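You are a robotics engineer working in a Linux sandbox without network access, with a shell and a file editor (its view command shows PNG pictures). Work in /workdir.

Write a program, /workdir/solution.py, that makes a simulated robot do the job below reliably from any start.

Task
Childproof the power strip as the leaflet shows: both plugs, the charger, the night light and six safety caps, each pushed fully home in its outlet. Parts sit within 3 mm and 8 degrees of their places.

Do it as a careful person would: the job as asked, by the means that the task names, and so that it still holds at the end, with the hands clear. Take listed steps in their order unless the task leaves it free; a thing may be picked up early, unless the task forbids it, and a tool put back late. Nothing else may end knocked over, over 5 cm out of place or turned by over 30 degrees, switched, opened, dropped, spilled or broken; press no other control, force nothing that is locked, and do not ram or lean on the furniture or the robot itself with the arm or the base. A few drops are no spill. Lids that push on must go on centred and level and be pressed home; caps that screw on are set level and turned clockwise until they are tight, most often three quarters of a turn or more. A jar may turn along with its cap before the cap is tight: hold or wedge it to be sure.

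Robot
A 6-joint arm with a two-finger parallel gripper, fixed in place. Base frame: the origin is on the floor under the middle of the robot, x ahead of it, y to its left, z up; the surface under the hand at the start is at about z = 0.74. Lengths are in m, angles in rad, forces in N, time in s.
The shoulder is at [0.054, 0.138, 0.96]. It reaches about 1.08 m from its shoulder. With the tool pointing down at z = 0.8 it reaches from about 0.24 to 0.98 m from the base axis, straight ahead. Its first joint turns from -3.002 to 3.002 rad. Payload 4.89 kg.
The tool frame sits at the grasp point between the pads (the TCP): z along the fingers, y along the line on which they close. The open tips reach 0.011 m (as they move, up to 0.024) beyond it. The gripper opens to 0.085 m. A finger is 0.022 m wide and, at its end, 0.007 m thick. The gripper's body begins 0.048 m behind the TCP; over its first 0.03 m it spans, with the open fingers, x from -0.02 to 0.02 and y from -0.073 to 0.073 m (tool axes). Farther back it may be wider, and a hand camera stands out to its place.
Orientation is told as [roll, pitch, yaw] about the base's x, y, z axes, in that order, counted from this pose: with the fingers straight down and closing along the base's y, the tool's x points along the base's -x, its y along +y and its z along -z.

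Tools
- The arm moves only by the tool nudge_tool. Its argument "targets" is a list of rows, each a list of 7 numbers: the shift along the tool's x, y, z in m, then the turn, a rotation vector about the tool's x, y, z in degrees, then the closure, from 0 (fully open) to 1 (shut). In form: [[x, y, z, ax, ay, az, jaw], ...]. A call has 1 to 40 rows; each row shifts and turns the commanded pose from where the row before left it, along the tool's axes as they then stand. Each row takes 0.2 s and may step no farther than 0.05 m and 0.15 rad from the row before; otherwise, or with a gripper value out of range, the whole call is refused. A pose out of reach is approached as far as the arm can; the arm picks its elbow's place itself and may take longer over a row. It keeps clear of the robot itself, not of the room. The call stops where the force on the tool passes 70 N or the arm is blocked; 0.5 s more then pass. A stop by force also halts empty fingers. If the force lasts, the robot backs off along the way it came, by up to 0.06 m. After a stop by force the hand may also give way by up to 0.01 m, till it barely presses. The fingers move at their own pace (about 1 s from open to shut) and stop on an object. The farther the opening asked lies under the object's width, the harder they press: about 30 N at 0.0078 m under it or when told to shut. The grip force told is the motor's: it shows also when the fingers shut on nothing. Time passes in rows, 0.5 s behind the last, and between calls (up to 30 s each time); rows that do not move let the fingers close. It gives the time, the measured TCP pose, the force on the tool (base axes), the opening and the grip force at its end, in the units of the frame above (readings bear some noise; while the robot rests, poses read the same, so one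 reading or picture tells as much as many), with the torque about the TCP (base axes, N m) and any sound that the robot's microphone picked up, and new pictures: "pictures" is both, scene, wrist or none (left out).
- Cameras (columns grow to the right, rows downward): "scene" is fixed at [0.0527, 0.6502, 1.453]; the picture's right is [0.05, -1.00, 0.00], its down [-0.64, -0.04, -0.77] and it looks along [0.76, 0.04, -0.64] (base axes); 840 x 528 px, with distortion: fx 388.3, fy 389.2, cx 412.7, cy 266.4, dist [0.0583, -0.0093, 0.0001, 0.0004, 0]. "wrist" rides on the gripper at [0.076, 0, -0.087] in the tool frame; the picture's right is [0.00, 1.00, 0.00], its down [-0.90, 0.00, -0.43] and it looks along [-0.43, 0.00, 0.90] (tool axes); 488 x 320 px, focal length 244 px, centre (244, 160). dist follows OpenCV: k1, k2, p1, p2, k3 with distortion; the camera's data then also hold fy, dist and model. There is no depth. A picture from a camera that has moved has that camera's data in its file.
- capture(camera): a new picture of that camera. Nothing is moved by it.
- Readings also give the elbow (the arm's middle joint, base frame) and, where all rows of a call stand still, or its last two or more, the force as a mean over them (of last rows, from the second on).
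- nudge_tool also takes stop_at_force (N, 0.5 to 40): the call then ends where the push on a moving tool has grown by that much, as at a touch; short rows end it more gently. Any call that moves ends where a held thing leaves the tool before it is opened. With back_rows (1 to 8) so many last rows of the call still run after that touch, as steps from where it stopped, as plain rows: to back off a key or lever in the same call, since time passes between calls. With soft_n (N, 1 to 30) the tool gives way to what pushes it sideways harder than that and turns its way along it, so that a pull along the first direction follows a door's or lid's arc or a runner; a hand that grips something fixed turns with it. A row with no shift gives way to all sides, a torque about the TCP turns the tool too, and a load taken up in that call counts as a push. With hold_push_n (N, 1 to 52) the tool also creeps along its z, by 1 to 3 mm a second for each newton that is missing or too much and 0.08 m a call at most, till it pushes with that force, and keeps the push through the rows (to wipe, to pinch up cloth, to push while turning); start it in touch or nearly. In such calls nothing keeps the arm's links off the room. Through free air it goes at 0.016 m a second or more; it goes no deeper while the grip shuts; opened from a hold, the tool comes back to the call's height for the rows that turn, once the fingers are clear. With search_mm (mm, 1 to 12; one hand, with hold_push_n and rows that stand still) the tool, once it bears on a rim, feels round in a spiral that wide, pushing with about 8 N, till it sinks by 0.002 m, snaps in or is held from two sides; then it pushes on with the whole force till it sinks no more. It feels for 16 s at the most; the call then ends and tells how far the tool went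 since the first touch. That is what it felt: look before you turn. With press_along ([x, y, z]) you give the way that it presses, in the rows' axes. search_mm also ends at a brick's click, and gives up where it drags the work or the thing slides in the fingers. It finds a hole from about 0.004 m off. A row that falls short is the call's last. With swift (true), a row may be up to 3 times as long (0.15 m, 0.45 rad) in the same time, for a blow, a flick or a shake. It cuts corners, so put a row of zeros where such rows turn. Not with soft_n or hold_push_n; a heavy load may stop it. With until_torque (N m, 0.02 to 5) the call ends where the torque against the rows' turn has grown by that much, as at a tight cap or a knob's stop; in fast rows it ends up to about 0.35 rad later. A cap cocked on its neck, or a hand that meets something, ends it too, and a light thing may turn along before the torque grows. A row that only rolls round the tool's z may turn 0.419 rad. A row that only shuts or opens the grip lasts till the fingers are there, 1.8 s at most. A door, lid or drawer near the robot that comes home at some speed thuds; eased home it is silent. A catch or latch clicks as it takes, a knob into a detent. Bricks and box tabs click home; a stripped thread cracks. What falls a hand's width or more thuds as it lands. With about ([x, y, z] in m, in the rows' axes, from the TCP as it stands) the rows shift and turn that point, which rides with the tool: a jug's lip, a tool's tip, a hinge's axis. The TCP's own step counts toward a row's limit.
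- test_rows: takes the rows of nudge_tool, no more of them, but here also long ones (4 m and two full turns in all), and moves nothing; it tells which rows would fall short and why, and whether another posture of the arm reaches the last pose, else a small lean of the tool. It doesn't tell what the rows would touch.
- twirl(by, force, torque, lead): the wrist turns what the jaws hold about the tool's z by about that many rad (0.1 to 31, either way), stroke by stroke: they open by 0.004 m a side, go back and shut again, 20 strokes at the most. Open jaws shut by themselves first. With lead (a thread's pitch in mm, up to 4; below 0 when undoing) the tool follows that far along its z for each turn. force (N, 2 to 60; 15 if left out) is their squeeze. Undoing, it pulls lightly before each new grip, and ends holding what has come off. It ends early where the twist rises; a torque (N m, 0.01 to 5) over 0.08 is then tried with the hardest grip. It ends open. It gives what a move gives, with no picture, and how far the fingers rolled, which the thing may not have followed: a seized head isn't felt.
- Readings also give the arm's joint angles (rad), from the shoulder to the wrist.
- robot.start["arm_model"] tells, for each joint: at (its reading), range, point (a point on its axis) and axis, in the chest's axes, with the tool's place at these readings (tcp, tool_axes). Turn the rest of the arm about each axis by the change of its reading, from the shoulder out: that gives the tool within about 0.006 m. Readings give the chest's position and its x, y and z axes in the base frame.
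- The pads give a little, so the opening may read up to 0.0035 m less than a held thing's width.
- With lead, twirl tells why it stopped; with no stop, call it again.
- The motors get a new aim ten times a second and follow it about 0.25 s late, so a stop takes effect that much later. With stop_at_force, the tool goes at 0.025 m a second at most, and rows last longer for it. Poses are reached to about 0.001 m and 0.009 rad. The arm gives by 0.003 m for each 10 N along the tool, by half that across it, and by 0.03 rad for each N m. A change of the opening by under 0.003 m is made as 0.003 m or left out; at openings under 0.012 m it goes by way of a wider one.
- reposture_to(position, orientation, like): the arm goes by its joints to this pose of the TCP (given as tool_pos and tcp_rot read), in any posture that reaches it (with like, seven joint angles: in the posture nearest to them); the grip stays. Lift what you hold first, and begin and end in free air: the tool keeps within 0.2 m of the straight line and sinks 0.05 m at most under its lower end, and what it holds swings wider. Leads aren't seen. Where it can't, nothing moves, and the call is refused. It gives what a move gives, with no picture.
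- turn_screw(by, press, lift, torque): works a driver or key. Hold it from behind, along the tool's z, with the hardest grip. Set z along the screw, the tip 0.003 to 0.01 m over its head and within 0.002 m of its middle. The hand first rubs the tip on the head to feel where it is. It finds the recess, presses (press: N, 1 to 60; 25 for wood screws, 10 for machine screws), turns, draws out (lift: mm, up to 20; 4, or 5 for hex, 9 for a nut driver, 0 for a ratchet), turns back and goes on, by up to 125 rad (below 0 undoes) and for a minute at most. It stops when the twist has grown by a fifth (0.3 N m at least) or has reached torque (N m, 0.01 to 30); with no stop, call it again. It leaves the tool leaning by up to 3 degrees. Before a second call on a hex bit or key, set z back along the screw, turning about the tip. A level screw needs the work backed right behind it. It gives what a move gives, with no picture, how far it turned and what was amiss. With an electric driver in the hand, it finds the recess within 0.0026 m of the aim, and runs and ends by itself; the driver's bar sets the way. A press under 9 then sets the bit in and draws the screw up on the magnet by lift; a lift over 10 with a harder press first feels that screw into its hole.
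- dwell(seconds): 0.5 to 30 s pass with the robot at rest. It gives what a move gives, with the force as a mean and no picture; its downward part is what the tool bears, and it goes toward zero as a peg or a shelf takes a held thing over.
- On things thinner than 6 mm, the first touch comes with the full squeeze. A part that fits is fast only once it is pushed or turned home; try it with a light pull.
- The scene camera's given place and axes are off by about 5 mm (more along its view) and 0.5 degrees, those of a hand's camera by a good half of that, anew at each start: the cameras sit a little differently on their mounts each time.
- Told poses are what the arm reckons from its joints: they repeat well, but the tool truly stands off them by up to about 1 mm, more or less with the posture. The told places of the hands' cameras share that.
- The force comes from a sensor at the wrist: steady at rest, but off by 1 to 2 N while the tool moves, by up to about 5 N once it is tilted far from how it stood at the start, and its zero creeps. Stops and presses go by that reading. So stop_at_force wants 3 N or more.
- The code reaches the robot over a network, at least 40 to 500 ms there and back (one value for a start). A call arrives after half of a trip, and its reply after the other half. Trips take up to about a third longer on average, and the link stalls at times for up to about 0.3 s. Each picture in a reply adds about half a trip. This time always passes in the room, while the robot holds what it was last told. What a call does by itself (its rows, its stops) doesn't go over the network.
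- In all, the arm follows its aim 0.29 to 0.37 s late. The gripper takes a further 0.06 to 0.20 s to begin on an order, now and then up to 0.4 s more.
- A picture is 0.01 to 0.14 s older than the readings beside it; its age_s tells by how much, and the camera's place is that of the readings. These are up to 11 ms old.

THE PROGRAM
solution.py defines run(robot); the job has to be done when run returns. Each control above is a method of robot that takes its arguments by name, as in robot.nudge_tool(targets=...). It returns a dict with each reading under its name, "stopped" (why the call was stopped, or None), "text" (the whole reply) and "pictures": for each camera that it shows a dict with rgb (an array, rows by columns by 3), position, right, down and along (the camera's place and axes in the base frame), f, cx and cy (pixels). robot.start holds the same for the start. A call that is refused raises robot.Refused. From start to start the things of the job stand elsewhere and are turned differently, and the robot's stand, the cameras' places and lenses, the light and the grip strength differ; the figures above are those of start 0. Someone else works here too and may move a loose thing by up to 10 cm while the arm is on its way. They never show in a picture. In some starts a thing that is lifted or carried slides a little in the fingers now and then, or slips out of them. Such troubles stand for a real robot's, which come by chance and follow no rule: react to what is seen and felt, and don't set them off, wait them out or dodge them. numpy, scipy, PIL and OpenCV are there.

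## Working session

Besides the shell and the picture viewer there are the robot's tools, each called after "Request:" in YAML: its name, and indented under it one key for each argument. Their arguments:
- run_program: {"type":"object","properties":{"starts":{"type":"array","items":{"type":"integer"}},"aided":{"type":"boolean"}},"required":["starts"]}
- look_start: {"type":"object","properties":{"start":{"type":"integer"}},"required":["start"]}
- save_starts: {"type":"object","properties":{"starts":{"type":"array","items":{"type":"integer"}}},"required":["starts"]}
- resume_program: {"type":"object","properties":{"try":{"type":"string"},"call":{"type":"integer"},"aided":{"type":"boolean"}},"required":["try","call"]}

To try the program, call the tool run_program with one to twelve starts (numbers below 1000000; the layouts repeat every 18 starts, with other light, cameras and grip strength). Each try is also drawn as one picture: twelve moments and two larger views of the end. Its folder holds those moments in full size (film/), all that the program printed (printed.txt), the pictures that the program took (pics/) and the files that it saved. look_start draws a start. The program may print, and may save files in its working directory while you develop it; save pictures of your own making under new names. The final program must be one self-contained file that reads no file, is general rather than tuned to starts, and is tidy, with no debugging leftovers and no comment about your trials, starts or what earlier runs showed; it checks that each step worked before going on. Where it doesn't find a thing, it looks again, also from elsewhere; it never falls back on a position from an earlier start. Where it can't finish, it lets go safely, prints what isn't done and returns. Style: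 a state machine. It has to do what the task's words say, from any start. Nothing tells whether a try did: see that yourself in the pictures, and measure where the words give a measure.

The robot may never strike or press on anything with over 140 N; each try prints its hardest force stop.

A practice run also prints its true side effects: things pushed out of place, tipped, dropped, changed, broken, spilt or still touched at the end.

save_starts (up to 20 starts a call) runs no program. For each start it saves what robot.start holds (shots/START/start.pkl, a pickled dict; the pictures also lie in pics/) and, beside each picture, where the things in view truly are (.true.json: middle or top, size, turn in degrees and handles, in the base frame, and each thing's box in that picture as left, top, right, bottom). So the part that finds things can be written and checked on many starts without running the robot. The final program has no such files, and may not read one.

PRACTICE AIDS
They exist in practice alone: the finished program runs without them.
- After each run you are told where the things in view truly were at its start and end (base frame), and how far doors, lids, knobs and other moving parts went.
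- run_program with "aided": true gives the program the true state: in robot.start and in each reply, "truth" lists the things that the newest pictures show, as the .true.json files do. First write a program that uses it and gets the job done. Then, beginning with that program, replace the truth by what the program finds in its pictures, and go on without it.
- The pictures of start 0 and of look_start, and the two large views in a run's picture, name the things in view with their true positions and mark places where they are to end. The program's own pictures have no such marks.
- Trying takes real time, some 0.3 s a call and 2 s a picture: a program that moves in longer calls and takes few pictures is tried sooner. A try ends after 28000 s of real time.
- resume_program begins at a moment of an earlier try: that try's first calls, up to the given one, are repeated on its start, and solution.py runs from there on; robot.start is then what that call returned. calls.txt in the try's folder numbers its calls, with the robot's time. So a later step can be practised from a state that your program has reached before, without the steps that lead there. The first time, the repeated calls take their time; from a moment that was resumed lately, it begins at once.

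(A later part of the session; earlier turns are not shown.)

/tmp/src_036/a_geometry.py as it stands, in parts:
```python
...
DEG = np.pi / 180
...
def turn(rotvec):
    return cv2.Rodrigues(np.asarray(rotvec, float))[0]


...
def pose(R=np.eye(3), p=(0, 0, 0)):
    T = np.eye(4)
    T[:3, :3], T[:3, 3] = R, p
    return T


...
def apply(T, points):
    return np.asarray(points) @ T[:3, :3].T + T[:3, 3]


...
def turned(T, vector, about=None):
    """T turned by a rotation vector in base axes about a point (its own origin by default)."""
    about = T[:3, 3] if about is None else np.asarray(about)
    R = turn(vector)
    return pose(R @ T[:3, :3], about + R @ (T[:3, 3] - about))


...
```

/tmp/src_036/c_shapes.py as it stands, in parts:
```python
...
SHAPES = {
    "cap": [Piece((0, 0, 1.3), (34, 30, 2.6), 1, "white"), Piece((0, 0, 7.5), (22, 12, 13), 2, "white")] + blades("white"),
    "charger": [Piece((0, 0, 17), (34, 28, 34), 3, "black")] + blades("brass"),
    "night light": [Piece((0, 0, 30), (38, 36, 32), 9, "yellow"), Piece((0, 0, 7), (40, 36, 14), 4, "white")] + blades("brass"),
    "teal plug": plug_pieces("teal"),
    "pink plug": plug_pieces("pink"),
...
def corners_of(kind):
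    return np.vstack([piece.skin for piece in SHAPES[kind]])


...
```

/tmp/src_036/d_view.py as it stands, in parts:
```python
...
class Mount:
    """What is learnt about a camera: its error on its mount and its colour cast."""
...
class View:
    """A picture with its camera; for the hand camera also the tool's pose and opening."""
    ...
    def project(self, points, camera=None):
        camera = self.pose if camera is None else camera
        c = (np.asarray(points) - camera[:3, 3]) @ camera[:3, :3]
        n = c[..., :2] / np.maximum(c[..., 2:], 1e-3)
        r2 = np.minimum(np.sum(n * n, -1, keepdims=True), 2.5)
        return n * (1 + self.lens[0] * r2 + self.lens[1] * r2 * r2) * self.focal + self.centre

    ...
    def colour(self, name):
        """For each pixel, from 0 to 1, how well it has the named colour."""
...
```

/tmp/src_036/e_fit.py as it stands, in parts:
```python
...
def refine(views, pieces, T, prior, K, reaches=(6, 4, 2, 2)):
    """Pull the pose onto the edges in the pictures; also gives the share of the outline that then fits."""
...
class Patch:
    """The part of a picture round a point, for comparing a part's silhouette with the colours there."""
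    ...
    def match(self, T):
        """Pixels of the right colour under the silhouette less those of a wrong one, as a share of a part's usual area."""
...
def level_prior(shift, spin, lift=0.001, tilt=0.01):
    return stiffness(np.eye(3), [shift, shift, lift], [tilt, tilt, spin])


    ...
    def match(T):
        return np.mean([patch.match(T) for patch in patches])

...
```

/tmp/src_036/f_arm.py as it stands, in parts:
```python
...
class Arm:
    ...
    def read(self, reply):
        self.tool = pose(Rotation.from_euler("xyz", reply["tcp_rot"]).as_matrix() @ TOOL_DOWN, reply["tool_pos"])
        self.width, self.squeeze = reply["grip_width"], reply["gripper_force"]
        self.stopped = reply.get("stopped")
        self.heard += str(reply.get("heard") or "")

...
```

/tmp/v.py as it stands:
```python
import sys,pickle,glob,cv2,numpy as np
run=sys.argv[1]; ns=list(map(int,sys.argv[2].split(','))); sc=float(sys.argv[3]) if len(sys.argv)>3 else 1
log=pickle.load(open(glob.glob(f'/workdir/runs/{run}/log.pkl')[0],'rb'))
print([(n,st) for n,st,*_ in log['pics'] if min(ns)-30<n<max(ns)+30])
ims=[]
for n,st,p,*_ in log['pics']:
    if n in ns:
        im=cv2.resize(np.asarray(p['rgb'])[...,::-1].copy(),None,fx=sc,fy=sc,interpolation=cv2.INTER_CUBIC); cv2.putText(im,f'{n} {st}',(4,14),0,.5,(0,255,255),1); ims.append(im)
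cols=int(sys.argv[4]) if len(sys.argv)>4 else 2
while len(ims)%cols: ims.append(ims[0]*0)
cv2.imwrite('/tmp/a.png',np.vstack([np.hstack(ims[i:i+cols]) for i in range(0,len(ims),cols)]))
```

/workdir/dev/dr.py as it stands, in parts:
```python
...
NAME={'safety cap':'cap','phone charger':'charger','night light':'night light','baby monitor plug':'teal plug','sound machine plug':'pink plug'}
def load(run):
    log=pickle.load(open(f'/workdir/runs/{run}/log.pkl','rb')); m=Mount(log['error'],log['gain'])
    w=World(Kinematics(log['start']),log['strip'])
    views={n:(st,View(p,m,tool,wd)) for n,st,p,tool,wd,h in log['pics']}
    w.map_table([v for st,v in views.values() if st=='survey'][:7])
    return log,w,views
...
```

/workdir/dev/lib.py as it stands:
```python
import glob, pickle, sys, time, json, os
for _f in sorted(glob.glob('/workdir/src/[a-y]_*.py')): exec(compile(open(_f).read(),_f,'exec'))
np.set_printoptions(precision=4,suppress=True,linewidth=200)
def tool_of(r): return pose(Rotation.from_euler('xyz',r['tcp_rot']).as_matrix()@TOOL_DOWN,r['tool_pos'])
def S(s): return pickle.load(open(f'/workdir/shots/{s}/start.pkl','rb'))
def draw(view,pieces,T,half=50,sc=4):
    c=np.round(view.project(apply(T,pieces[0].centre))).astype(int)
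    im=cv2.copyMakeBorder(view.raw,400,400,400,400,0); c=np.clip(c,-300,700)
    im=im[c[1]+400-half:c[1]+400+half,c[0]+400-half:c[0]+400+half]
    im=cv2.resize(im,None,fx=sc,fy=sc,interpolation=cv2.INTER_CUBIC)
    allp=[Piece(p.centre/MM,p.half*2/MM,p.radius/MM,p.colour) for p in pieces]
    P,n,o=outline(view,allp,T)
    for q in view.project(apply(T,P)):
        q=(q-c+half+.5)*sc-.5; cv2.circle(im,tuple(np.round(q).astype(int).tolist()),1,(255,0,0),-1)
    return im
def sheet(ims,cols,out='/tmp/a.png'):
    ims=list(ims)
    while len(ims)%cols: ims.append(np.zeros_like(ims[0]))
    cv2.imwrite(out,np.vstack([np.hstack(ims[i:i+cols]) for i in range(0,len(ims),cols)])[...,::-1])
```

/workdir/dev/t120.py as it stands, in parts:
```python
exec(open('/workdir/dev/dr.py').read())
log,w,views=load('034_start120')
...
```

View /workdir/runs/037_start235/film.png

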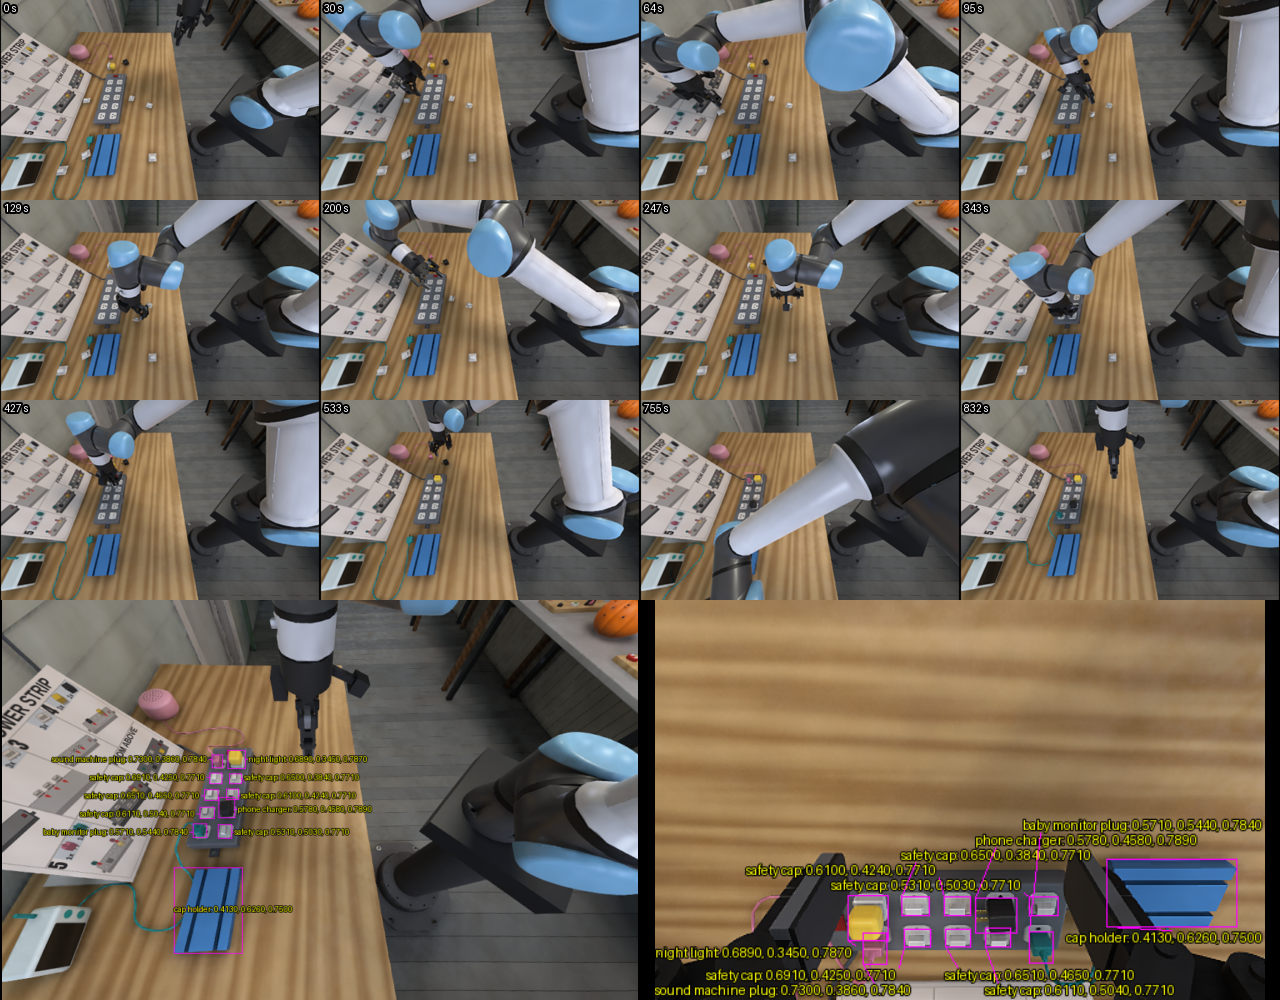

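```bash
cd /workdir; cat src/c_shapes.py src/e_fit.py; for r in runs/03[3-7]_*; do grep -h SETBACKS $r/printed.txt | awk -v r=$r '{if ($6!=10) print r, $0}'; done
```

```text
# ------------------------------------------------------------------------------------------------ shapes

CORNERS = np.array(list(itertools.product((-1.0, 1.0), repeat=3)))
ROUNDING = unit(np.array([[1.0, 0, 0], [0, 1, 0], [0, 0, 1], [1, 1, 0], [1, 0, 1], [0, 1, 1]]))


class Piece:
    """A box with rounded edges, given in mm."""

    def __init__(self, centre, size, radius=0.0, colour=None, sharp=True):
        self.centre, self.half, self.radius = np.array(centre) * MM, np.array(size) * MM / 2, radius * MM
        self.colour, self.sharp = colour, sharp
        self.core = self.centre + CORNERS * (self.half - self.radius)
        skin = self.core[:, None] + CORNERS[:, None] * ROUNDING * self.radius
        self.skin = skin.reshape(-1, 3) if radius else self.core

    def distance(self, points):
        d = np.abs(points - self.centre) - (self.half - self.radius)
        return np.linalg.norm(np.maximum(d, 0), axis=-1) + np.minimum(d.max(-1), 0) - self.radius

    def blocks(self, eye, points):
        """Which of the points the piece hides from the eye."""
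        half = self.half - 0.3 * self.radius
        ray = np.where(np.abs(points - eye) < 1e-9, 1e-9, points - eye)
        a, b = (self.centre - half - eye) / ray, (self.centre + half - eye) / ray
        enter, leave = np.minimum(a, b).max(1), np.maximum(a, b).min(1)
        return (enter < leave) & (enter < 0.999) & (leave > 0)


BLADE = 16.0


def blades(colour):
    return [Piece((x, 0, -BLADE / 2), (1.5, 6.4, BLADE), 0, colour, sharp=colour == "white") for x in (-6.35, 6.35)]


def plug_pieces(colour):
    return [Piece((0, 0, 14), (26, 18, 28), 3, colour), Piece((0, 0, 32.5), (8, 8, 15), 3.5, colour, sharp=False)] + blades("brass")


SHAPES = {
    "cap": [Piece((0, 0, 1.3), (34, 30, 2.6), 1, "white"), Piece((0, 0, 7.5), (22, 12, 13), 2, "white")] + blades("white"),
    "charger": [Piece((0, 0, 17), (34, 28, 34), 3, "black")] + blades("brass"),
    "night light": [Piece((0, 0, 30), (38, 36, 32), 9, "yellow"), Piece((0, 0, 7), (40, 36, 14), 4, "white")] + blades("brass"),
    "teal plug": plug_pieces("teal"),
    "pink plug": plug_pieces("pink"),
}


def tip_depth(width):
    """How far the finger tips reach beyond the TCP at this opening."""
    return np.sqrt(0.0575 ** 2 - (width / 2 - 0.0055) ** 2) - 0.0332


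def lowest_tip(tool, width):
    """The middle of the finger tips' lowest edge."""
    return apply(tool, [np.clip(-tool[2, 0] * 0.15, -0.0105, 0.0105), 0, tip_depth(width)])


def finger_pieces(width):
    """Pads, their ribs and the knuckles, in the tool frame."""
    tip, y = tip_depth(width) / MM, width / MM / 2
    return [Piece(centre, size) for s in (-1, 1) for centre, size in (
        ((0, s * (y + 3.8), tip - 19), (22, 7.6, 38)),
        ((0, s * (y + 11), tip - 31), (15, 8, 24)),
        ((0, s * (y + 7.5), tip - 46), (39, 13, 13)),
        ((0, s * (y + 17), tip - 51), (28, 30, 15)),
        ((0, s * (y + 8), tip - 68), (40, 50, 32)))]


@functools.lru_cache(maxsize=64)
def hand_balls(width):
    """Balls (centres in the tool frame, radii with a margin) that enclose the hand."""
    balls = []
    for number, piece in enumerate(finger_pieces(width)):
        step, margin = (0.006, 0.001) if number % 5 in (0, 2) else (0.017, 0.002)
        axes = [np.linspace(-h, h, int(np.ceil(2 * h / step)) + 1) for h in piece.half]
        grid = np.array(list(itertools.product(*axes)))
        edge = np.sum(np.abs(grid) > piece.half - 1e-9, 1) >= 2
        balls += [(*p, margin) for p in piece.centre + grid[edge]]
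    balls += [(0, y, z, 0.025) for y in (-0.052, -0.02, 0.02, 0.052) for z in (-0.07, -0.092)]
    balls += [(0, 0, z, 0.047) for z in (-0.115, -0.145, -0.175, -0.205)]
    balls += [(0.082, 0, -0.102, 0.026), (0.055, 0, -0.12, 0.015)]
    balls += [(-0.043, y, -0.108, 0.026) for y in (-0.02, 0.02)]
    balls = np.array(balls)
    return balls[:, :3], balls[:, 3]


def corded(kind):
    return kind.endswith("plug")


def corners_of(kind):
    return np.vstack([piece.skin for piece in SHAPES[kind]])


def top_of(kind):
    """The height of the surface that the fingers press on, over the face that meets the outlet."""
    return max(piece.centre[2] + piece.half[2] for piece in SHAPES[kind] if piece.sharp)


@functools.lru_cache(maxsize=None)
def rests_of(kind):
    """The ways a part can lie on a level top: its pose over the origin, and the rise needed to tip it out of that.

    A part looks the same after half a turn about its z axis, so only one of each such pair is given.
    """
    pieces, points = SHAPES[kind], corners_of(kind)
    mass = np.average([p.centre for p in pieces], 0, [p.half.prod() for p in pieces])
    rests = {}
    for axis in (X, Y):
        turns = [turn(axis * a * DEG) for a in range(360)]
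        height = np.array([-((points - mass) @ R[2]).min() for R in turns])
        for a, R in enumerate(turns):
            rise = min(height[(a + s * np.arange(1, 16)) % 360].max() for s in (-1, 1)) - height[a]
            if height[a] <= height[np.arange(a - 4, a + 5) % 360].min() and rise > 0.0001 and R[2, 0] + R[2, 1] > -0.01:
                T = pose(R, -R @ mass + Z * height[a])
                rests.setdefault(tuple(np.round(R[2], 2) + 0.0), (T, rise))
    return list(rests.values())


# ------------------------------------------------------------------------------------ fitting a part

DARK_RIM = 0.00045  # a glossy black edge mirrors its background, so it looks this much smaller
SHADED = 0.0016  # a plug in the fingers' shade looks small, and so this much farther off


def outline(view, pieces, T, spacing=2.5):
    """Points on the part's visible outline, their outward normals in the picture and their pieces' numbers."""
    eye = apply(inverse(T), view.eye)
    points, normals, owners = [], [], []
    for number, piece in enumerate(pieces):
        if not piece.sharp:
            continue
        pixels = view.project(apply(T, piece.core))
        hull = cv2.convexHull(pixels.astype(np.float32), returnPoints=False)[:, 0]
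        a, b = piece.core[hull], piece.core[np.roll(hull, -1)]
        out = unit(np.cross(a - eye, b - eye))
        out *= np.sign(np.sum(out * (a - piece.centre), 1, keepdims=True))
        counts = (np.linalg.norm(pixels[hull] - pixels[np.roll(hull, -1)], axis=1) / spacing).astype(int)
        side = np.repeat(np.arange(len(hull)), counts)
        s = np.concatenate([(np.arange(n) + 0.5) / max(n, 1) for n in counts])[:, None]
        p, n = a[side] * (1 - s) + b[side] * s, out[side]
        if piece.radius > 0.002:
            p, n = np.vstack([p, a]), np.vstack([n, unit(out + np.roll(out, 1, 0))])
        p = p + (piece.radius - (DARK_RIM if piece.colour == "black" else 0)) * n
        seen = np.ones(len(p), bool)
        for other in pieces:
            if other is not piece:
                seen &= ~other.blocks(eye, p) & (other.distance(p) > -0.0002)
        points.append(p[seen])
        normals.append(n[seen])
        owners.append(np.full(seen.sum(), number))
    points, normals, owners = np.vstack(points), np.vstack(normals), np.concatenate(owners)
    world = apply(T, points)
    pixels = view.project(world)
    normals = unit(view.project(apply(T, points + 0.0002 * normals)) - pixels)
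    seen = view.contains(pixels, 4)
    if view.tool is not None:
        to_tool = inverse(view.tool)
        for piece in finger_pieces(view.width):
            seen &= ~piece.blocks(apply(to_tool, view.eye), apply(to_tool, world))
    return points[seen], normals[seen], owners[seen]


def find_edges(view, pieces, T, reach):
    """Outline points with the pixels where the picture shows them, and which of them were found."""
    points, normals, owners = outline(view, pieces, T)
    pixels = view.project(apply(T, points))
    if len(points) == 0:
        return points, normals, pixels, np.zeros(0, bool)
    offsets = np.arange(-2 * reach - 6, 2 * reach + 7) / 2
    lines = pixels[:, None] + offsets[:, None] * normals[:, None]
    rgb = sample(view.rgb, lines)
    own = np.zeros(lines.shape[:2], np.float32)
    free = sample(view.unknown.astype(np.float32), (pixels + 2 * normals)[None])[0] < 0.5
    free |= pieces[0].colour not in ("white", "black")
    for number in set(owners):
        rows, colour = owners == number, pieces[number].colour
        own[rows] = sample(view.colour(colour), lines[rows])
        beyond = apply(inverse(T), view.eye + 2 * view.rays(pixels[rows] + 1.5 * normals[rows]))
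        for other in pieces:
            if other.colour == colour and other is not pieces[number]:
                free[rows] &= ~other.blocks(apply(inverse(T), view.eye), beyond)
    step = np.linalg.norm(rgb[:, 8:-4] - rgb[:, 4:-8], axis=2)
    leaves = np.maximum(own[:, 2:-10], own[:, 4:-8]) - np.minimum(own[:, 10:-2], own[:, 12:])
    score = step * np.clip(leaves, 0, 1) * np.exp(-0.5 * (offsets[6:-6] / reach) ** 2)
    best, rows = score.argmax(1), np.arange(len(points))
    near = best[:, None] + 6 + np.arange(-4, 5)
    profile = rgb[rows[:, None], near]
    contrast = profile[:, :2].mean(1) - profile[:, -2:].mean(1)
    inside = np.einsum("ijk,ik->ij", profile - profile[:, -2:].mean(1, keepdims=True), contrast)
    inside = np.clip(inside / np.maximum(np.sum(contrast ** 2, 1, keepdims=True), 1), 0, 1)
    offset = offsets[best + 6] + 0.5 * (inside.sum(1) - 4.5)
    found = score[rows, best] > 10
    return points[free], normals[free], (pixels + offset[:, None] * normals)[free], found[free]


def stiffness(axes, shift, spin):
    """A prior on a pose: how far it may shift along, and turn about, the three axes (columns)."""
    K = np.zeros((6, 6))
    K[:3, :3], K[3:, 3:] = (axes / shift).T, (axes / spin).T
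    return K


def refine(views, pieces, T, prior, K, reaches=(6, 4, 2, 2)):
    """Pull the pose onto the edges in the pictures; also gives the share of the outline that then fits."""
    middle, share = pieces[0].centre, 0.0
    for reach in reaches:
        edges = [find_edges(view, pieces, T, reach) for view in views]
        for _ in range(3):
            pivot = apply(T, middle)
            rows, errors = [], []
            for view, (points, normals, pixels, found) in zip(views, edges):
                world, n = apply(T, points[found]), normals[found]
                c = (world - view.eye) @ view.pose[:3, :3]
                slope = np.c_[n, -np.sum(n * c[:, :2], 1) / c[:, 2]] * view.focal[0] / c[:, 2:] @ view.pose[:3, :3].T
                rows.append(np.c_[slope, np.cross(world - pivot, slope)])
                errors.append(np.sum(n * (pixels[found] - view.project(world)), 1))
            J, e = np.vstack(rows), np.concatenate(errors)
            w = 0.7 / np.sqrt(1 + (e / (0.3 * reach)) ** 2)
            back = np.r_[apply(prior, middle) - pivot, rotvec(prior[:3, :3] @ T[:3, :3].T)]
            move = np.linalg.lstsq(np.vstack([J * w[:, None], K]), np.r_[e * w, K @ back], rcond=None)[0]
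            T = shifted(turned(T, move[3:], pivot), move[:3])
        share = np.sum(np.exp(-0.5 * (e / 0.9) ** 2)) / max(sum(len(found) for *_, found in edges), 12)
    return T, share


class Patch:
    """The part of a picture round a point, for comparing a part's silhouette with the colours there."""

    def __init__(self, view, pieces, point):
        self.view, self.pieces = view, pieces
        half = int(min(0.05 * view.scale(point), 130))
        self.corner = np.round(view.project(point)).astype(int) - half
        rows, columns = np.mgrid[:2 * half, :2 * half]
        pixels = np.dstack([columns, rows]) + self.corner
        self.colours = list(dict.fromkeys(piece.colour for piece in pieces))
        self.gain = [sample(np.float32(~view.blind(c)) * (2 * view.colour(c) - (0.6 if c == "brass" else 1)), pixels, 0.0)
                     for c in self.colours]
        self.area = (0.03 * view.scale(point)) ** 2

    def match(self, T):
        """Pixels of the right colour under the silhouette less those of a wrong one, as a share of a part's usual area."""
        mask = np.zeros(self.gain[0].shape, np.uint8)
        for piece in sorted(self.pieces, key=lambda p: -np.linalg.norm(apply(T, p.centre) - self.view.eye)):
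            paint(mask, self.view.project(apply(T, piece.skin)) - self.corner, 1 + self.colours.index(piece.colour))
        return sum(gain[mask == 1 + i].sum() * (3 if c == "brass" else 1)
                   for i, (c, gain) in enumerate(zip(self.colours, self.gain))) / self.area


def level_prior(shift, spin, lift=0.001, tilt=0.01):
    return stiffness(np.eye(3), [shift, shift, lift], [tilt, tilt, spin])


def recognise(views, kind, place, levels):
    """The pose of a part seen near this place, on a top at one of these levels; and how well it fits (to 1)."""
    pieces = SHAPES[kind]
    patches = [Patch(view, pieces, place) for view in views]

    def match(T):
        return np.mean([patch.match(T) for patch in patches])

    guesses = []
    for level, (rest, _) in itertools.product(levels, rests_of(kind)):
        ring = [turned(rest, Z * yaw * DEG) for yaw in range(0, 360 if abs(rest[2, 2]) < 0.99 else 180, 12)]
        ring = [shifted(T, np.r_[(place - apply(T, pieces[0].centre))[:2], level]) for T in ring]
        scores = np.array([match(T) for T in ring])
        guesses += [(scores[i], ring[i]) for i in np.flatnonzero((scores >= np.roll(scores, 1)) & (scores >= np.roll(scores, -1)))]
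    fits = []
    for _, guess in sorted(guesses, key=lambda guess: -guess[0])[:8]:
        T, share = refine(views, pieces, guess, guess, level_prior(0.01, 0.4), (9, 6, 4, 2))
        fits.append((share + match(T), share, T))
        T, share = refine(views, pieces, T, T, level_prior(0.01, 0.4, 0.01, 0.4), (5, 3, 2, 2))
        fits.append((share + match(T) - 0.1, share, T))
    _, share, T = max(fits, key=lambda fit: fit[0])
    return T, share


def blade_end(view, T, corner):
    """The pixel between the ends of a held plug's blades, which show as two thin lines that run up from its body."""
    tips = view.project(apply(T, [corner + [x, 0, 0] for x in (-0.00635, 0.00635)]))
    rows = view.project(apply(T, [0, np.sign(corner[1]) * 0.008, 0.001]))[1] - np.arange(2, 26, 0.5)
    line = 0
    for tip in tips:
        rgb = sample(view.rgb, np.dstack(np.meshgrid(tip[0] + np.arange(-13, 14) / 2, rows))) + 6
        middle, beside = (np.mean([rgb[:, k:k + 13] for k in shifts], 0) for shifts in ((6, 7, 8), (0, 1, 13, 14)))
        ridges = np.linalg.norm(np.log(middle / beside), axis=2)
        ridge = ridges[:, ridges[4:24].mean(0).argmax()]
        line = line + np.minimum(ridge / (np.median(ridge[4:24]) + 1e-6), 1) / 2
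    return np.array([tips[:, 0].mean(), rows[np.cumsum(line - 0.5).argmax()] - 1])


def fit_held_plug(view, pieces, T, corner):
    """A held plug's pose and its fit.  Its outline hardly tells how it has turned between the pads; its blades' length does."""
    free = [0.0003, 0.004, 0.004]
    placed, _ = refine([view], pieces, T, T, stiffness(T[:3, :3], free, [0.01, 0.01, 0.01]), (14, 9, 6, 4, 2))
    normal = unit(np.cross(view.rays(blade_end(view, placed, corner)), view.pose[:3, 0]))
    pads = apply(T, [0, 0, 0.021])
    for _ in range(3):
        tip = apply(T, corner)
        T = turned(T, T[:3, 0] * np.clip((normal @ (view.eye - tip)) / (normal @ np.cross(T[:3, 0], tip - pads)), -0.3, 0.3), pads)
    on_sight = np.r_[normal, np.cross(apply(T, corner) - apply(T, pieces[0].centre), normal)] / 0.00003
    T, share = refine([view], pieces, T, T, np.vstack([stiffness(T[:3, :3], free, [0.3, 0.01, 0.01]), on_sight]), (9, 6, 4, 2, 2))
    return shifted(T, SHADED * unit(view.eye - T[:3, 3])), share
runs/037_start235 SETBACKS 0 stagings 4 snaps 9
```

```bash
cd /workdir; cat src/d_view.py; python3 dev/v.py 037_start235 276,277,278,281 1.5 2
```

```text
# ---------------------------------------------------------------------------------------------- pictures

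def soft(x):
    return np.clip(0.5 + x, 0, 1)


def disc(radius):
    return cv2.getStructuringElement(cv2.MORPH_ELLIPSE, (2 * radius + 1, 2 * radius + 1))


def sample(image, pixels, outside=None):
    pixels = np.asarray(pixels, np.float32)
    border = cv2.BORDER_REPLICATE if outside is None else cv2.BORDER_CONSTANT
    return cv2.remap(image, pixels[..., 0], pixels[..., 1], cv2.INTER_LINEAR, borderMode=border, borderValue=outside or 0)


def paint(mask, pixels, value=1):
    hull = cv2.convexHull(np.clip(pixels * 8, -3e4, 3e4).astype(np.int32))
    cv2.fillConvexPoly(mask, hull, value, cv2.LINE_8, 3)


@dataclass
class Mount:
    """What is learnt about a camera: its error on its mount and its colour cast."""
    error: np.ndarray = field(default_factory=lambda: np.eye(4))
    gain: np.ndarray = field(default_factory=lambda: np.ones(3, np.float32))


class View:
    """A picture with its camera; for the hand camera also the tool's pose and opening."""

    def __init__(self, picture, mount, tool=None, width=None):
        self.raw, self.mount, self.tool, self.width = np.asarray(picture["rgb"]), mount, tool, width
        axes = np.array([picture["right"], picture["down"], picture["along"]]).T
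        self.told = pose(Rotation.from_matrix(axes).as_matrix(), picture["position"])
        self.focal = np.array([picture["f"], picture.get("fy", picture["f"])])
        self.centre = np.array([picture["cx"], picture["cy"]]) - 0.5
        self.lens = np.asarray(picture.get("dist", (0, 0)))[:2]
        self.shape = self.raw.shape[:2]
        self.refresh()

    def refresh(self):
        self.pose = self.told @ self.mount.error
        self.eye = self.pose[:3, 3]
        self.rgb = self.raw.astype(np.float32) * self.mount.gain
        self.maps, self.vague = None, {}  # vague: for a colour, the pixels that tell neither for nor against it
        self.hidden = self.unknown = np.zeros(self.shape, bool)

    def blind(self, colour):
        """The pixels where this colour doesn't tell of a loose part."""
        return self.unknown if colour in ("white", "black") else self.hidden

    def project(self, points, camera=None):
        camera = self.pose if camera is None else camera
        c = (np.asarray(points) - camera[:3, 3]) @ camera[:3, :3]
        n = c[..., :2] / np.maximum(c[..., 2:], 1e-3)
        r2 = np.minimum(np.sum(n * n, -1, keepdims=True), 2.5)
        return n * (1 + self.lens[0] * r2 + self.lens[1] * r2 * r2) * self.focal + self.centre

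    def rays(self, pixels):
        seen = n = (np.asarray(pixels, float) - self.centre) / self.focal
        for _ in range(4):
            r2 = np.sum(n * n, -1, keepdims=True)
            n = seen / (1 + self.lens[0] * r2 + self.lens[1] * r2 * r2)
        return unit(np.concatenate([n, np.ones_like(n[..., :1])], -1) @ self.pose[:3, :3].T)

    def at_height(self, pixels, z):
        d = self.rays(pixels)
        return self.eye + d * (z - self.eye[2]) / np.minimum(d[..., 2:], -1e-3)

    def scale(self, point):
        """Pixels for each metre at this point."""
        return self.focal[0] / max((point - self.eye) @ self.pose[:3, 2], 1e-3)

    def contains(self, pixels, margin=0):
        return np.all((pixels >= margin) & (pixels <= np.array(self.shape[::-1]) - 1 - margin), -1)

    def cover(self, pieces, T, grow=0):
        """The pixels that these pieces take up."""
        mask = np.zeros(self.shape, np.uint8)
        for piece in pieces:
            points = apply(T, piece.skin)
            depth = (points - self.eye) @ self.pose[:3, 2]
            near = depth < 0.01
            if near.all():
                continue
            if near.any():
                s = ((depth[~near, None] - 0.01) / (depth[~near, None] - depth[near]))[..., None]
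                cut = points[~near, None] * (1 - s) + points[near] * s
                points = np.vstack([points[~near], cut.reshape(-1, 3)])
            paint(mask, self.project(points))
        return (cv2.dilate(mask, disc(grow)) if grow else mask) > 0

    def colour(self, name):
        """For each pixel, from 0 to 1, how well it has the named colour."""
        if self.maps is None:
            rgb = cv2.GaussianBlur(self.rgb, (0, 0), 0.7)
            red, green, blue = np.moveaxis(np.log(rgb + 6), -1, 0)
            a, b, light = red - green, green - blue, rgb.mean(2)
            wood = soft((a + b - 0.36) / 0.1) * soft((0.48 - a) / 0.1) * soft((0.72 - b) / 0.1) * soft((a - 0.05) / 0.1)
            wood *= soft((b - 0.12) / 0.1)
            small = cv2.resize(np.dstack([wood * light, wood]), None, fx=0.125, fy=0.125, interpolation=cv2.INTER_AREA)
            near, far = (cv2.GaussianBlur(small, (0, 0), s) for s in (3, 15))
            level = near + 0.05 * far + np.float32([1e-3 * np.median(light), 1e-3])
            level = light / cv2.resize(level[..., 0] / level[..., 1], self.shape[::-1])
            plain = soft((0.33 - a - b) / 0.1) * soft((0.25 - np.abs(a)) / 0.1) * soft((0.28 - np.abs(b)) / 0.1)
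            yellow = soft((b - 0.78) / 0.2)
            self.maps = {
                "wood": wood * soft((level - 0.3) / 0.1), "plain": plain, "light": light, "level": level, "warmth": a + b,
                "white": plain * soft((level - 0.66) / 0.15),
                "black": np.maximum(plain * soft((0.85 - level) / 0.15), soft((0.4 - level) / 0.1) * soft((0.45 - np.abs(a)) / 0.1)),
                "yellow": yellow * soft((0.36 - a) / 0.1), "brass": soft((b - 0.66) / 0.2),
                "teal": soft((-a - 0.35) / 0.3) * soft((b + 0.2) / 0.1),
                "blue": soft((-a - 0.25) / 0.2) * soft((-b - 0.22) / 0.1),
                "pink": soft((a - b - 0.4) / 0.3) * soft((0.02 - b) / 0.1),
                "redness": np.minimum(a, a - b),
                "hand": self.cover(finger_pieces(self.width), self.tool, 3) if self.tool is not None else np.zeros(self.shape, bool)}
        return self.maps[name]


def plane_grid(frame, u_range, v_range, step):
    """Points on the frame's xy plane; rows run along v and columns along u."""
    u, v = np.meshgrid(np.arange(u_range[0], u_range[1] + step / 2, step), np.arange(v_range[0], v_range[1] + step / 2, step))
    return apply(frame, np.stack([u, v, 0 * u], -1))


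def peak(score):
    """Column, row (between pixels) and height of a score map's highest point."""
    _, best, _, (x, y) = cv2.minMaxLoc(score)
    if not (0 < x < score.shape[1] - 1 and 0 < y < score.shape[0] - 1):
        return np.array([x, y], float), 0.0
    offset = [(a - c) / (2 * (a - 2 * b + c) - 1e-9) for a, b, c in (score[y, x - 1:x + 2], score[y - 1:y + 2, x])]
    return np.array([x, y]) + offset, best


# -------------------------------------------------------------------------------------------- the strip
# Its frame lies on its top: x (u) points along it to the switch and y (v) across it to the back row.

STRIP_HEIGHT = 0.032
STRIP_BODY = Piece((18, 0, -16), (324, 120, 32), 3)
STRIP_TOP = Piece((18, 0, 0), (320, 116, 0.5))
STRIP_SWITCH = Piece((161, 0, 2), (22, 30, 6))
STRIP_TABS = [Piece((u, 0, -29), (24, 24, 6)) for u in (-154, 190)]
OUTLETS = {(row, column): np.array([(column - 2) * 0.056, v, 0.0])
           for row, v in (("front", -0.029), ("back", 0.029)) for column in range(5)}
FACE = Piece((0, -2.6, 0), (36.3, 33.5, 16), 8)
HOLES = [Piece((-6.35, 0, 0), (2.6, 7.7, 2)), Piece((6.35, 0, 0), (2.6, 7.7, 2)), Piece((0, -11.9, 0), (4.7, 4.7, 4.7), 2.35)]


def outlet_pattern(points, pixel):
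    """The brightness of an empty outlet at these points of its own frame."""
    face = soft(-FACE.distance(points) / pixel)
    hole = np.max([soft(-h.distance(points) / pixel) for h in HOLES], 0)
    return (0.48 + 0.52 * face - 0.9 * hole).astype(np.float32)


def find_strip(view, top, around=(0.4, 0.0), span=1.0):
    """The strip's frame from one picture, by its ten white faces and its red switch; None if it isn't there."""
    step = 0.004
    grid = plane_grid(pose(p=(*around[:2], top)), (-span, span), (-span, span), step)
    pixels = view.project(grid)
    bright = np.log(view.colour("light") + 10).astype(np.float32)
    flat = sample(bright, pixels)
    plain = sample(view.colour("plain"), pixels, 0.0)
    local = plane_grid(np.eye(4), (-0.152, 0.152), (-0.152, 0.152), step)
    best = (0.5, None)
    for yaw in np.arange(0, 180, 3) * DEG:
        p = local @ turn(Z * yaw)
        body = ((np.abs(p[..., 0]) < 0.14) & (np.abs(p[..., 1]) < 0.056)).astype(np.float32)
        cell = np.stack([(p[..., 0] + 0.028) % 0.056 - 0.028, np.abs(p[..., 1]) - 0.029 - 0.0026, p[..., 2]], -1)
        pattern = soft(-FACE.distance(cell) / step).astype(np.float32)
        pattern = (pattern - (pattern * body).sum() / body.sum()) * body
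        mean, square, share = (cv2.filter2D(image, -1, body / body.sum()) for image in (flat, flat * flat, plain))
        score = cv2.filter2D(flat, -1, pattern / np.sqrt((pattern ** 2).sum() * body.sum()))
        score *= soft((share - 0.7) / 0.3) / np.sqrt(np.maximum(square - mean * mean, 0) + 0.01)
        (x, y), height = peak(score)
        if height > best[0]:
            best = (height, pose(turn(Z * yaw), grid[0, 0] + step * np.array([x, y, 0])))
    if best[1] is None:
        return None
    ends = [turned(best[1], Z * a) for a in (0, np.pi)]
    switch = [view.project(plane_grid(T, (0.14, 0.185), (-0.025, 0.025), 0.002)) for T in ends]
    red = [np.percentile(sample(view.colour("redness"), pixels, 0.0), 93) for pixels in switch]
    if max(red) < 0.25:
        return None
    frame = ends[int(np.argmax(red))]
    return shifted(frame, 0.0026 * frame[:3, 1])


def find_outlet(view, strip, place, reach):
    """Where the picture shows this outlet's middle, and how like an empty outlet it looks there (to 1)."""
    frame, step = strip @ pose(p=place), 0.0005
    inner = plane_grid(np.eye(4), (-0.022, 0.022), (-0.0235, 0.0185), step)
    own = view.project(apply(frame, inner[::6, ::6]))
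    if not view.contains(own, 2).all() or sample(view.colour("hand").astype(np.float32), own).any():
        return None, 0.0
    pixels = view.project(plane_grid(frame, (-0.022 - reach, 0.022 + reach), (-0.0235 - reach, 0.0185 + reach), step))
    pattern = cv2.GaussianBlur(outlet_pattern(inner, step), (0, 0), 0.7 / view.scale(frame[:3, 3]) / step)
    shift, score = peak(cv2.matchTemplate(sample(view.rgb.mean(2), pixels), pattern, cv2.TM_CCOEFF_NORMED))
    return view.project(apply(frame, [*(shift * step - reach), 0])), score


def outlet_sightings(views, strip, reach):
    found = [(view, place, *find_outlet(view, strip, place, reach)) for view in views for place in OUTLETS.values()]
    return [(view, place, pixel) for view, place, pixel, score in found if score > 0.8]


def calibrate(views, strip, mount, top, doubt):
    """Fit the strip's frame and the hand camera's mount to the outlets seen; gives the frame and the misfit in pixels.

    The strip's top is known to lie at the height top, give or take doubt.
    """
    misfit = np.inf
    for reach in (0.02, 0.004):
        seen = outlet_sightings(views, strip, reach)
        if len(seen) < 6:
            return strip, np.inf

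        def unpack(x, start=strip):
            return pose(turn(x[3:6]), x[:3]), shifted(turned(start, Z * x[9]), x[6:9])

        def residual(x, seen=seen):
            error, frame = unpack(x)
            off = [view.project(apply(frame, place), view.told @ error) - pixel for view, place, pixel in seen]
            return np.r_[np.ravel(off), x[:3] / 0.008, x[3:6] / 0.012, np.full(9, (frame[2, 3] - top) / doubt / 3)]

        first = np.r_[mount.error[:3, 3], rotvec(mount.error), np.zeros(4)]
        fit = least_squares(residual, first, loss="soft_l1", f_scale=0.7, x_scale=0.001)
        mount.error, strip = unpack(fit.x)
        misfit = np.sqrt(np.mean(fit.fun[:2 * len(seen)] ** 2))
        for view in views:
            view.refresh()
    return strip, misfit


def balance_white(views, strip, mount):
    """Take the camera's colour cast from the outlets' faces."""
    spots = apply(strip, [place + [u, 0.008, 0] for place in OUTLETS.values() for u in (-0.012, 0, 0.012)])
    colours = []
    for view in views:
        pixels = view.project(spots)
        colours += list(sample(view.raw, pixels[None])[0][view.contains(pixels, 2)])
    red, green, blue = np.median(np.array(colours) / np.mean(colours, 1, keepdims=True).clip(1), 0)
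    mount.gain = np.float32([1.02 / red, 1.005 / green, 0.975 / blue])
[(249, 'pick'), (276, 'locate'), (278, 'locate'), (281, 'pick'), (306, 'locate'), (308, 'locate')]
```

View /tmp/a.png

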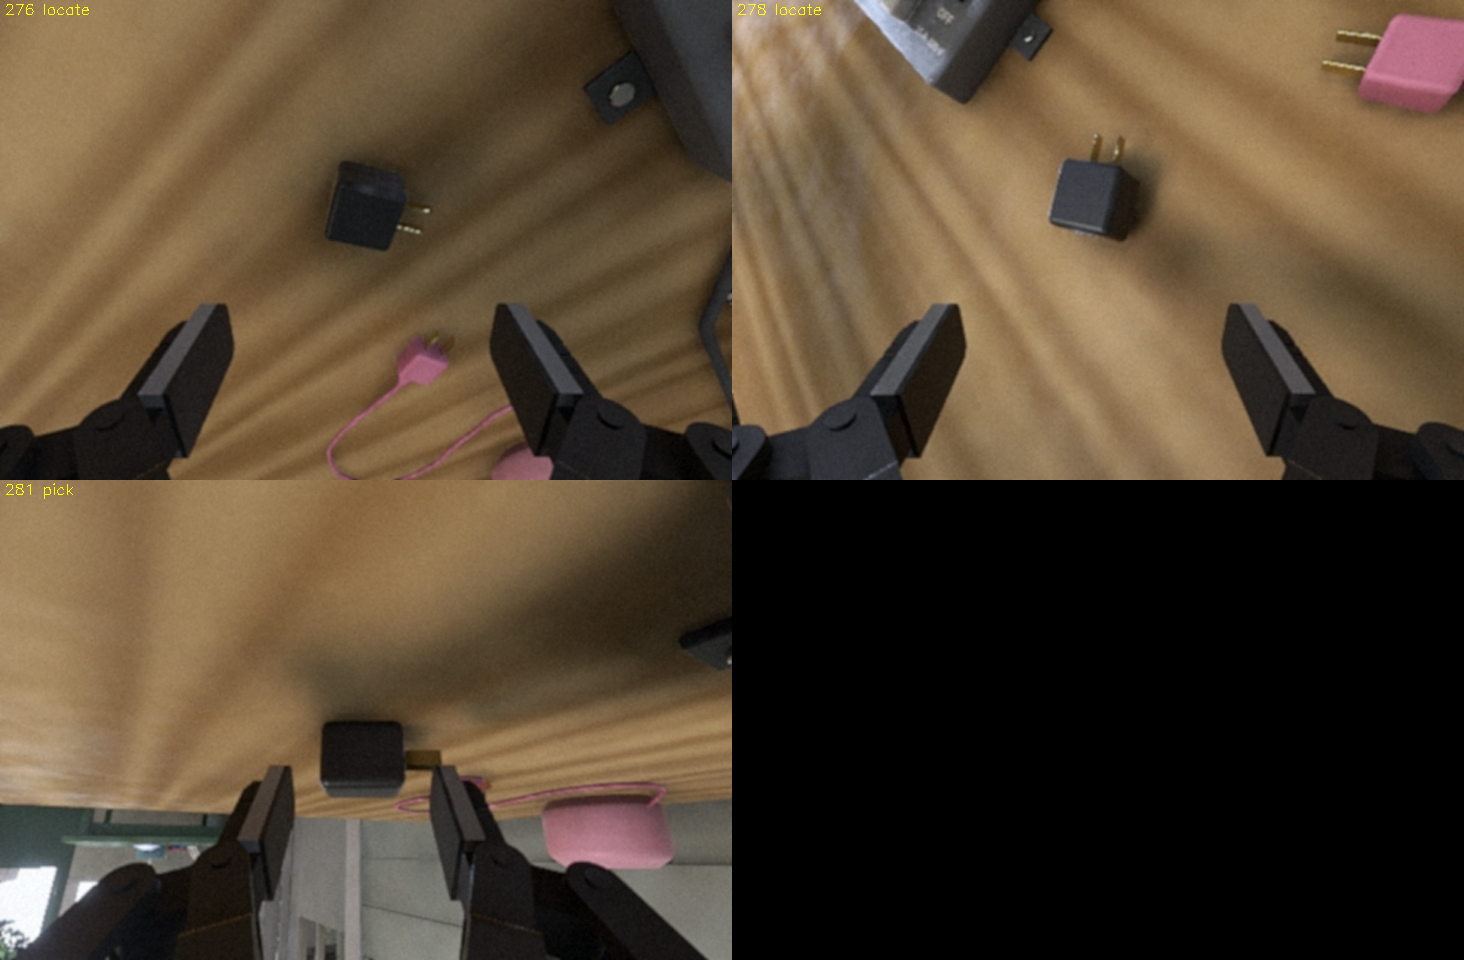

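```bash
cd /workdir; cat > dev/chg_make.py <<'E'
exec(open('/workdir/dev/dr.py').read())
import re
out=[]
for r in sorted(glob.glob('/workdir/runs/0[23][0-9]_start*/detail.txt')):
    run=r.split('/')[3]
    if run<'025': continue
    ms=re.findall(r'#(\d+) recognise (charger|night light|teal plug|pink plug) n(\d) share ([\d.]+) at \[(.*?)\] tilt ([\d.]+)',open(r).read())
    if not ms: continue
    try: log=pickle.load(open(f'/workdir/runs/{run}/log.pkl','rb'))
    except Exception: continue
    pics={n:(p,tool,wd) for n,st,p,tool,wd,h in log['pics']}; ns=sorted(pics)
    for n,kind,k,share,at,tilt in ms:
        n=int(n); k=int(k)
        if kind!='charger' or n not in pics: continue
        sel=ns[ns.index(n)-k+1:ns.index(n)+1]
        ts=[t for m in sel for t in log['extra'][m]['truth'] or [] if NAME.get(t['name'])==kind]
        if not ts: continue
        out.append(dict(run=run,n=n,kind=kind,views=[pics[m] for m in sel],error=log['error'],gain=log['gain'],truth=ts[-1],strip=log['strip']))
pickle.dump(out,open('/tmp/chg.pkl','wb')); print(len(out),[(o['run'],o['truth']['tilt']) for o in out if abs(o['truth']['tilt']-90)>2 or o['truth']['centre'][2]>.76])
E
python3 dev/chg_make.py
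cat > dev/chg.py <<'E'
exec(open('/workdir/dev/dr.py').read())
D=pickle.load(open('/tmp/chg.pkl','rb'))
def true_pose(t):
    R=turn(Z*t['yaw']*DEG)@turn(X*np.pi/2); c=corners_of('charger'); mid=(c.max(0)+c.min(0))/2
    return pose(R,np.array(t['centre'])-R@mid)
def cases():
    for o in D:
        t=o['truth']
        if abs(t['tilt']-90)>2 or abs(t['centre'][2]-.754)>.0015: continue
        m=Mount(o['error'],o['gain']); views=[View(p,m,tool,wd) for p,tool,wd in o['views']]
        T=true_pose(t); T,sh=refine(views,SHAPES['charger'],T,T,level_prior(.003,.1),(4,2,2))
        yield o,views,T
if __name__=='__main__':
    rows=[]
    for o,views,T in cases():
        c=apply(T,SHAPES['charger'][0].centre); P=[Patch(v,SHAPES['charger'],c) for v in views]
        sc=np.array([[p.match(turned(T,Z*k*np.pi/2,c)) for k in range(4)] for p in P]).mean(0)
        rows.append((sc[0]-sc[1:].max(),o['run'],sc.round(2)))
    rows.sort(key=lambda r:r[0])
    for r in rows[:14]: print(round(r[0],3),*r[1:])
    print(len(rows),np.percentile([r[0] for r in rows],[0,10,50,90]))
E
python3 dev/chg.py
```

```text
76 []
-0.078 026_start51 [-0.33 -0.42 -0.25 -0.39]
-0.038 026_start51 [-0.34 -0.46 -0.3  -0.39]
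-0.006 034_start138 [0.7  0.61 0.71 0.52]
0.004 034_start135 [0.71 0.57 0.71 0.52]
0.005 036_start209 [0.92 0.81 0.92 0.78]
0.006 036_start205 [0.29 0.29 0.26 0.27]
0.007 035_start181 [1.06 1.06 0.9  1.05]
0.01 037_start235 [1.08 1.07 0.92 1.07]
0.018 035_start189 [0.65 0.53 0.63 0.45]
0.018 034_start171 [0.59 0.48 0.57 0.39]
0.02 036_start202 [1.   0.98 0.85 0.96]
0.022 026_start48 [0.93 0.77 0.91 0.8 ]
0.025 037_start225 [0.58 0.47 0.56 0.37]
0.025 029_start52 [0.64 0.53 0.62 0.51]
75 [-0.0782  0.0129  0.0722  0.1825]
```

```bash
cd /workdir; cat > /tmp/c2.py <<'E'
exec(open('/workdir/dev/chg.py').read().split("\nif __name__")[0])
want=['026_start51','034_start138','034_start135','036_start209','036_start205','035_start181','037_start235','037_start225']
ims=[]; seen=set()
for o,views,T in cases():
    if o['run'] not in want or o['run'] in seen: continue
    seen.add(o['run'])
    for v in views[:2]:
        c=np.round(v.project(apply(T,SHAPES['charger'][0].centre))).astype(int); h=52
        med=cv2.medianBlur(v.raw,21).astype(np.float32)
        d=np.linalg.norm(np.log((cv2.GaussianBlur(v.raw.astype(np.float32),(0,0),.7)+6)/(med+6)),axis=2)
        L=np.log((cv2.GaussianBlur(v.raw.astype(np.float32),(0,0),.7)+6)/(med+6)); yb=L[...,1]-L[...,2]
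        for m in (v.raw,np.dstack([v.colour('brass')*255]*3),np.dstack([np.clip(d*400,0,255)]*3),np.dstack([np.clip(128+yb*500,0,255)]*3)):
            m=cv2.copyMakeBorder(m.astype(np.uint8),100,100,100,100,0)[c[1]+100-h:c[1]+100+h,c[0]+100-h:c[0]+100+h]
            ims.append(cv2.resize(m,None,fx=1.8,fy=1.8,interpolation=cv2.INTER_CUBIC))
    cv2.putText(ims[-8],o['run'],(2,12),0,.4,(255,255,0),1)
sheet(ims,8)
E
python3 /tmp/c2.py
```

```text
(no output)
```

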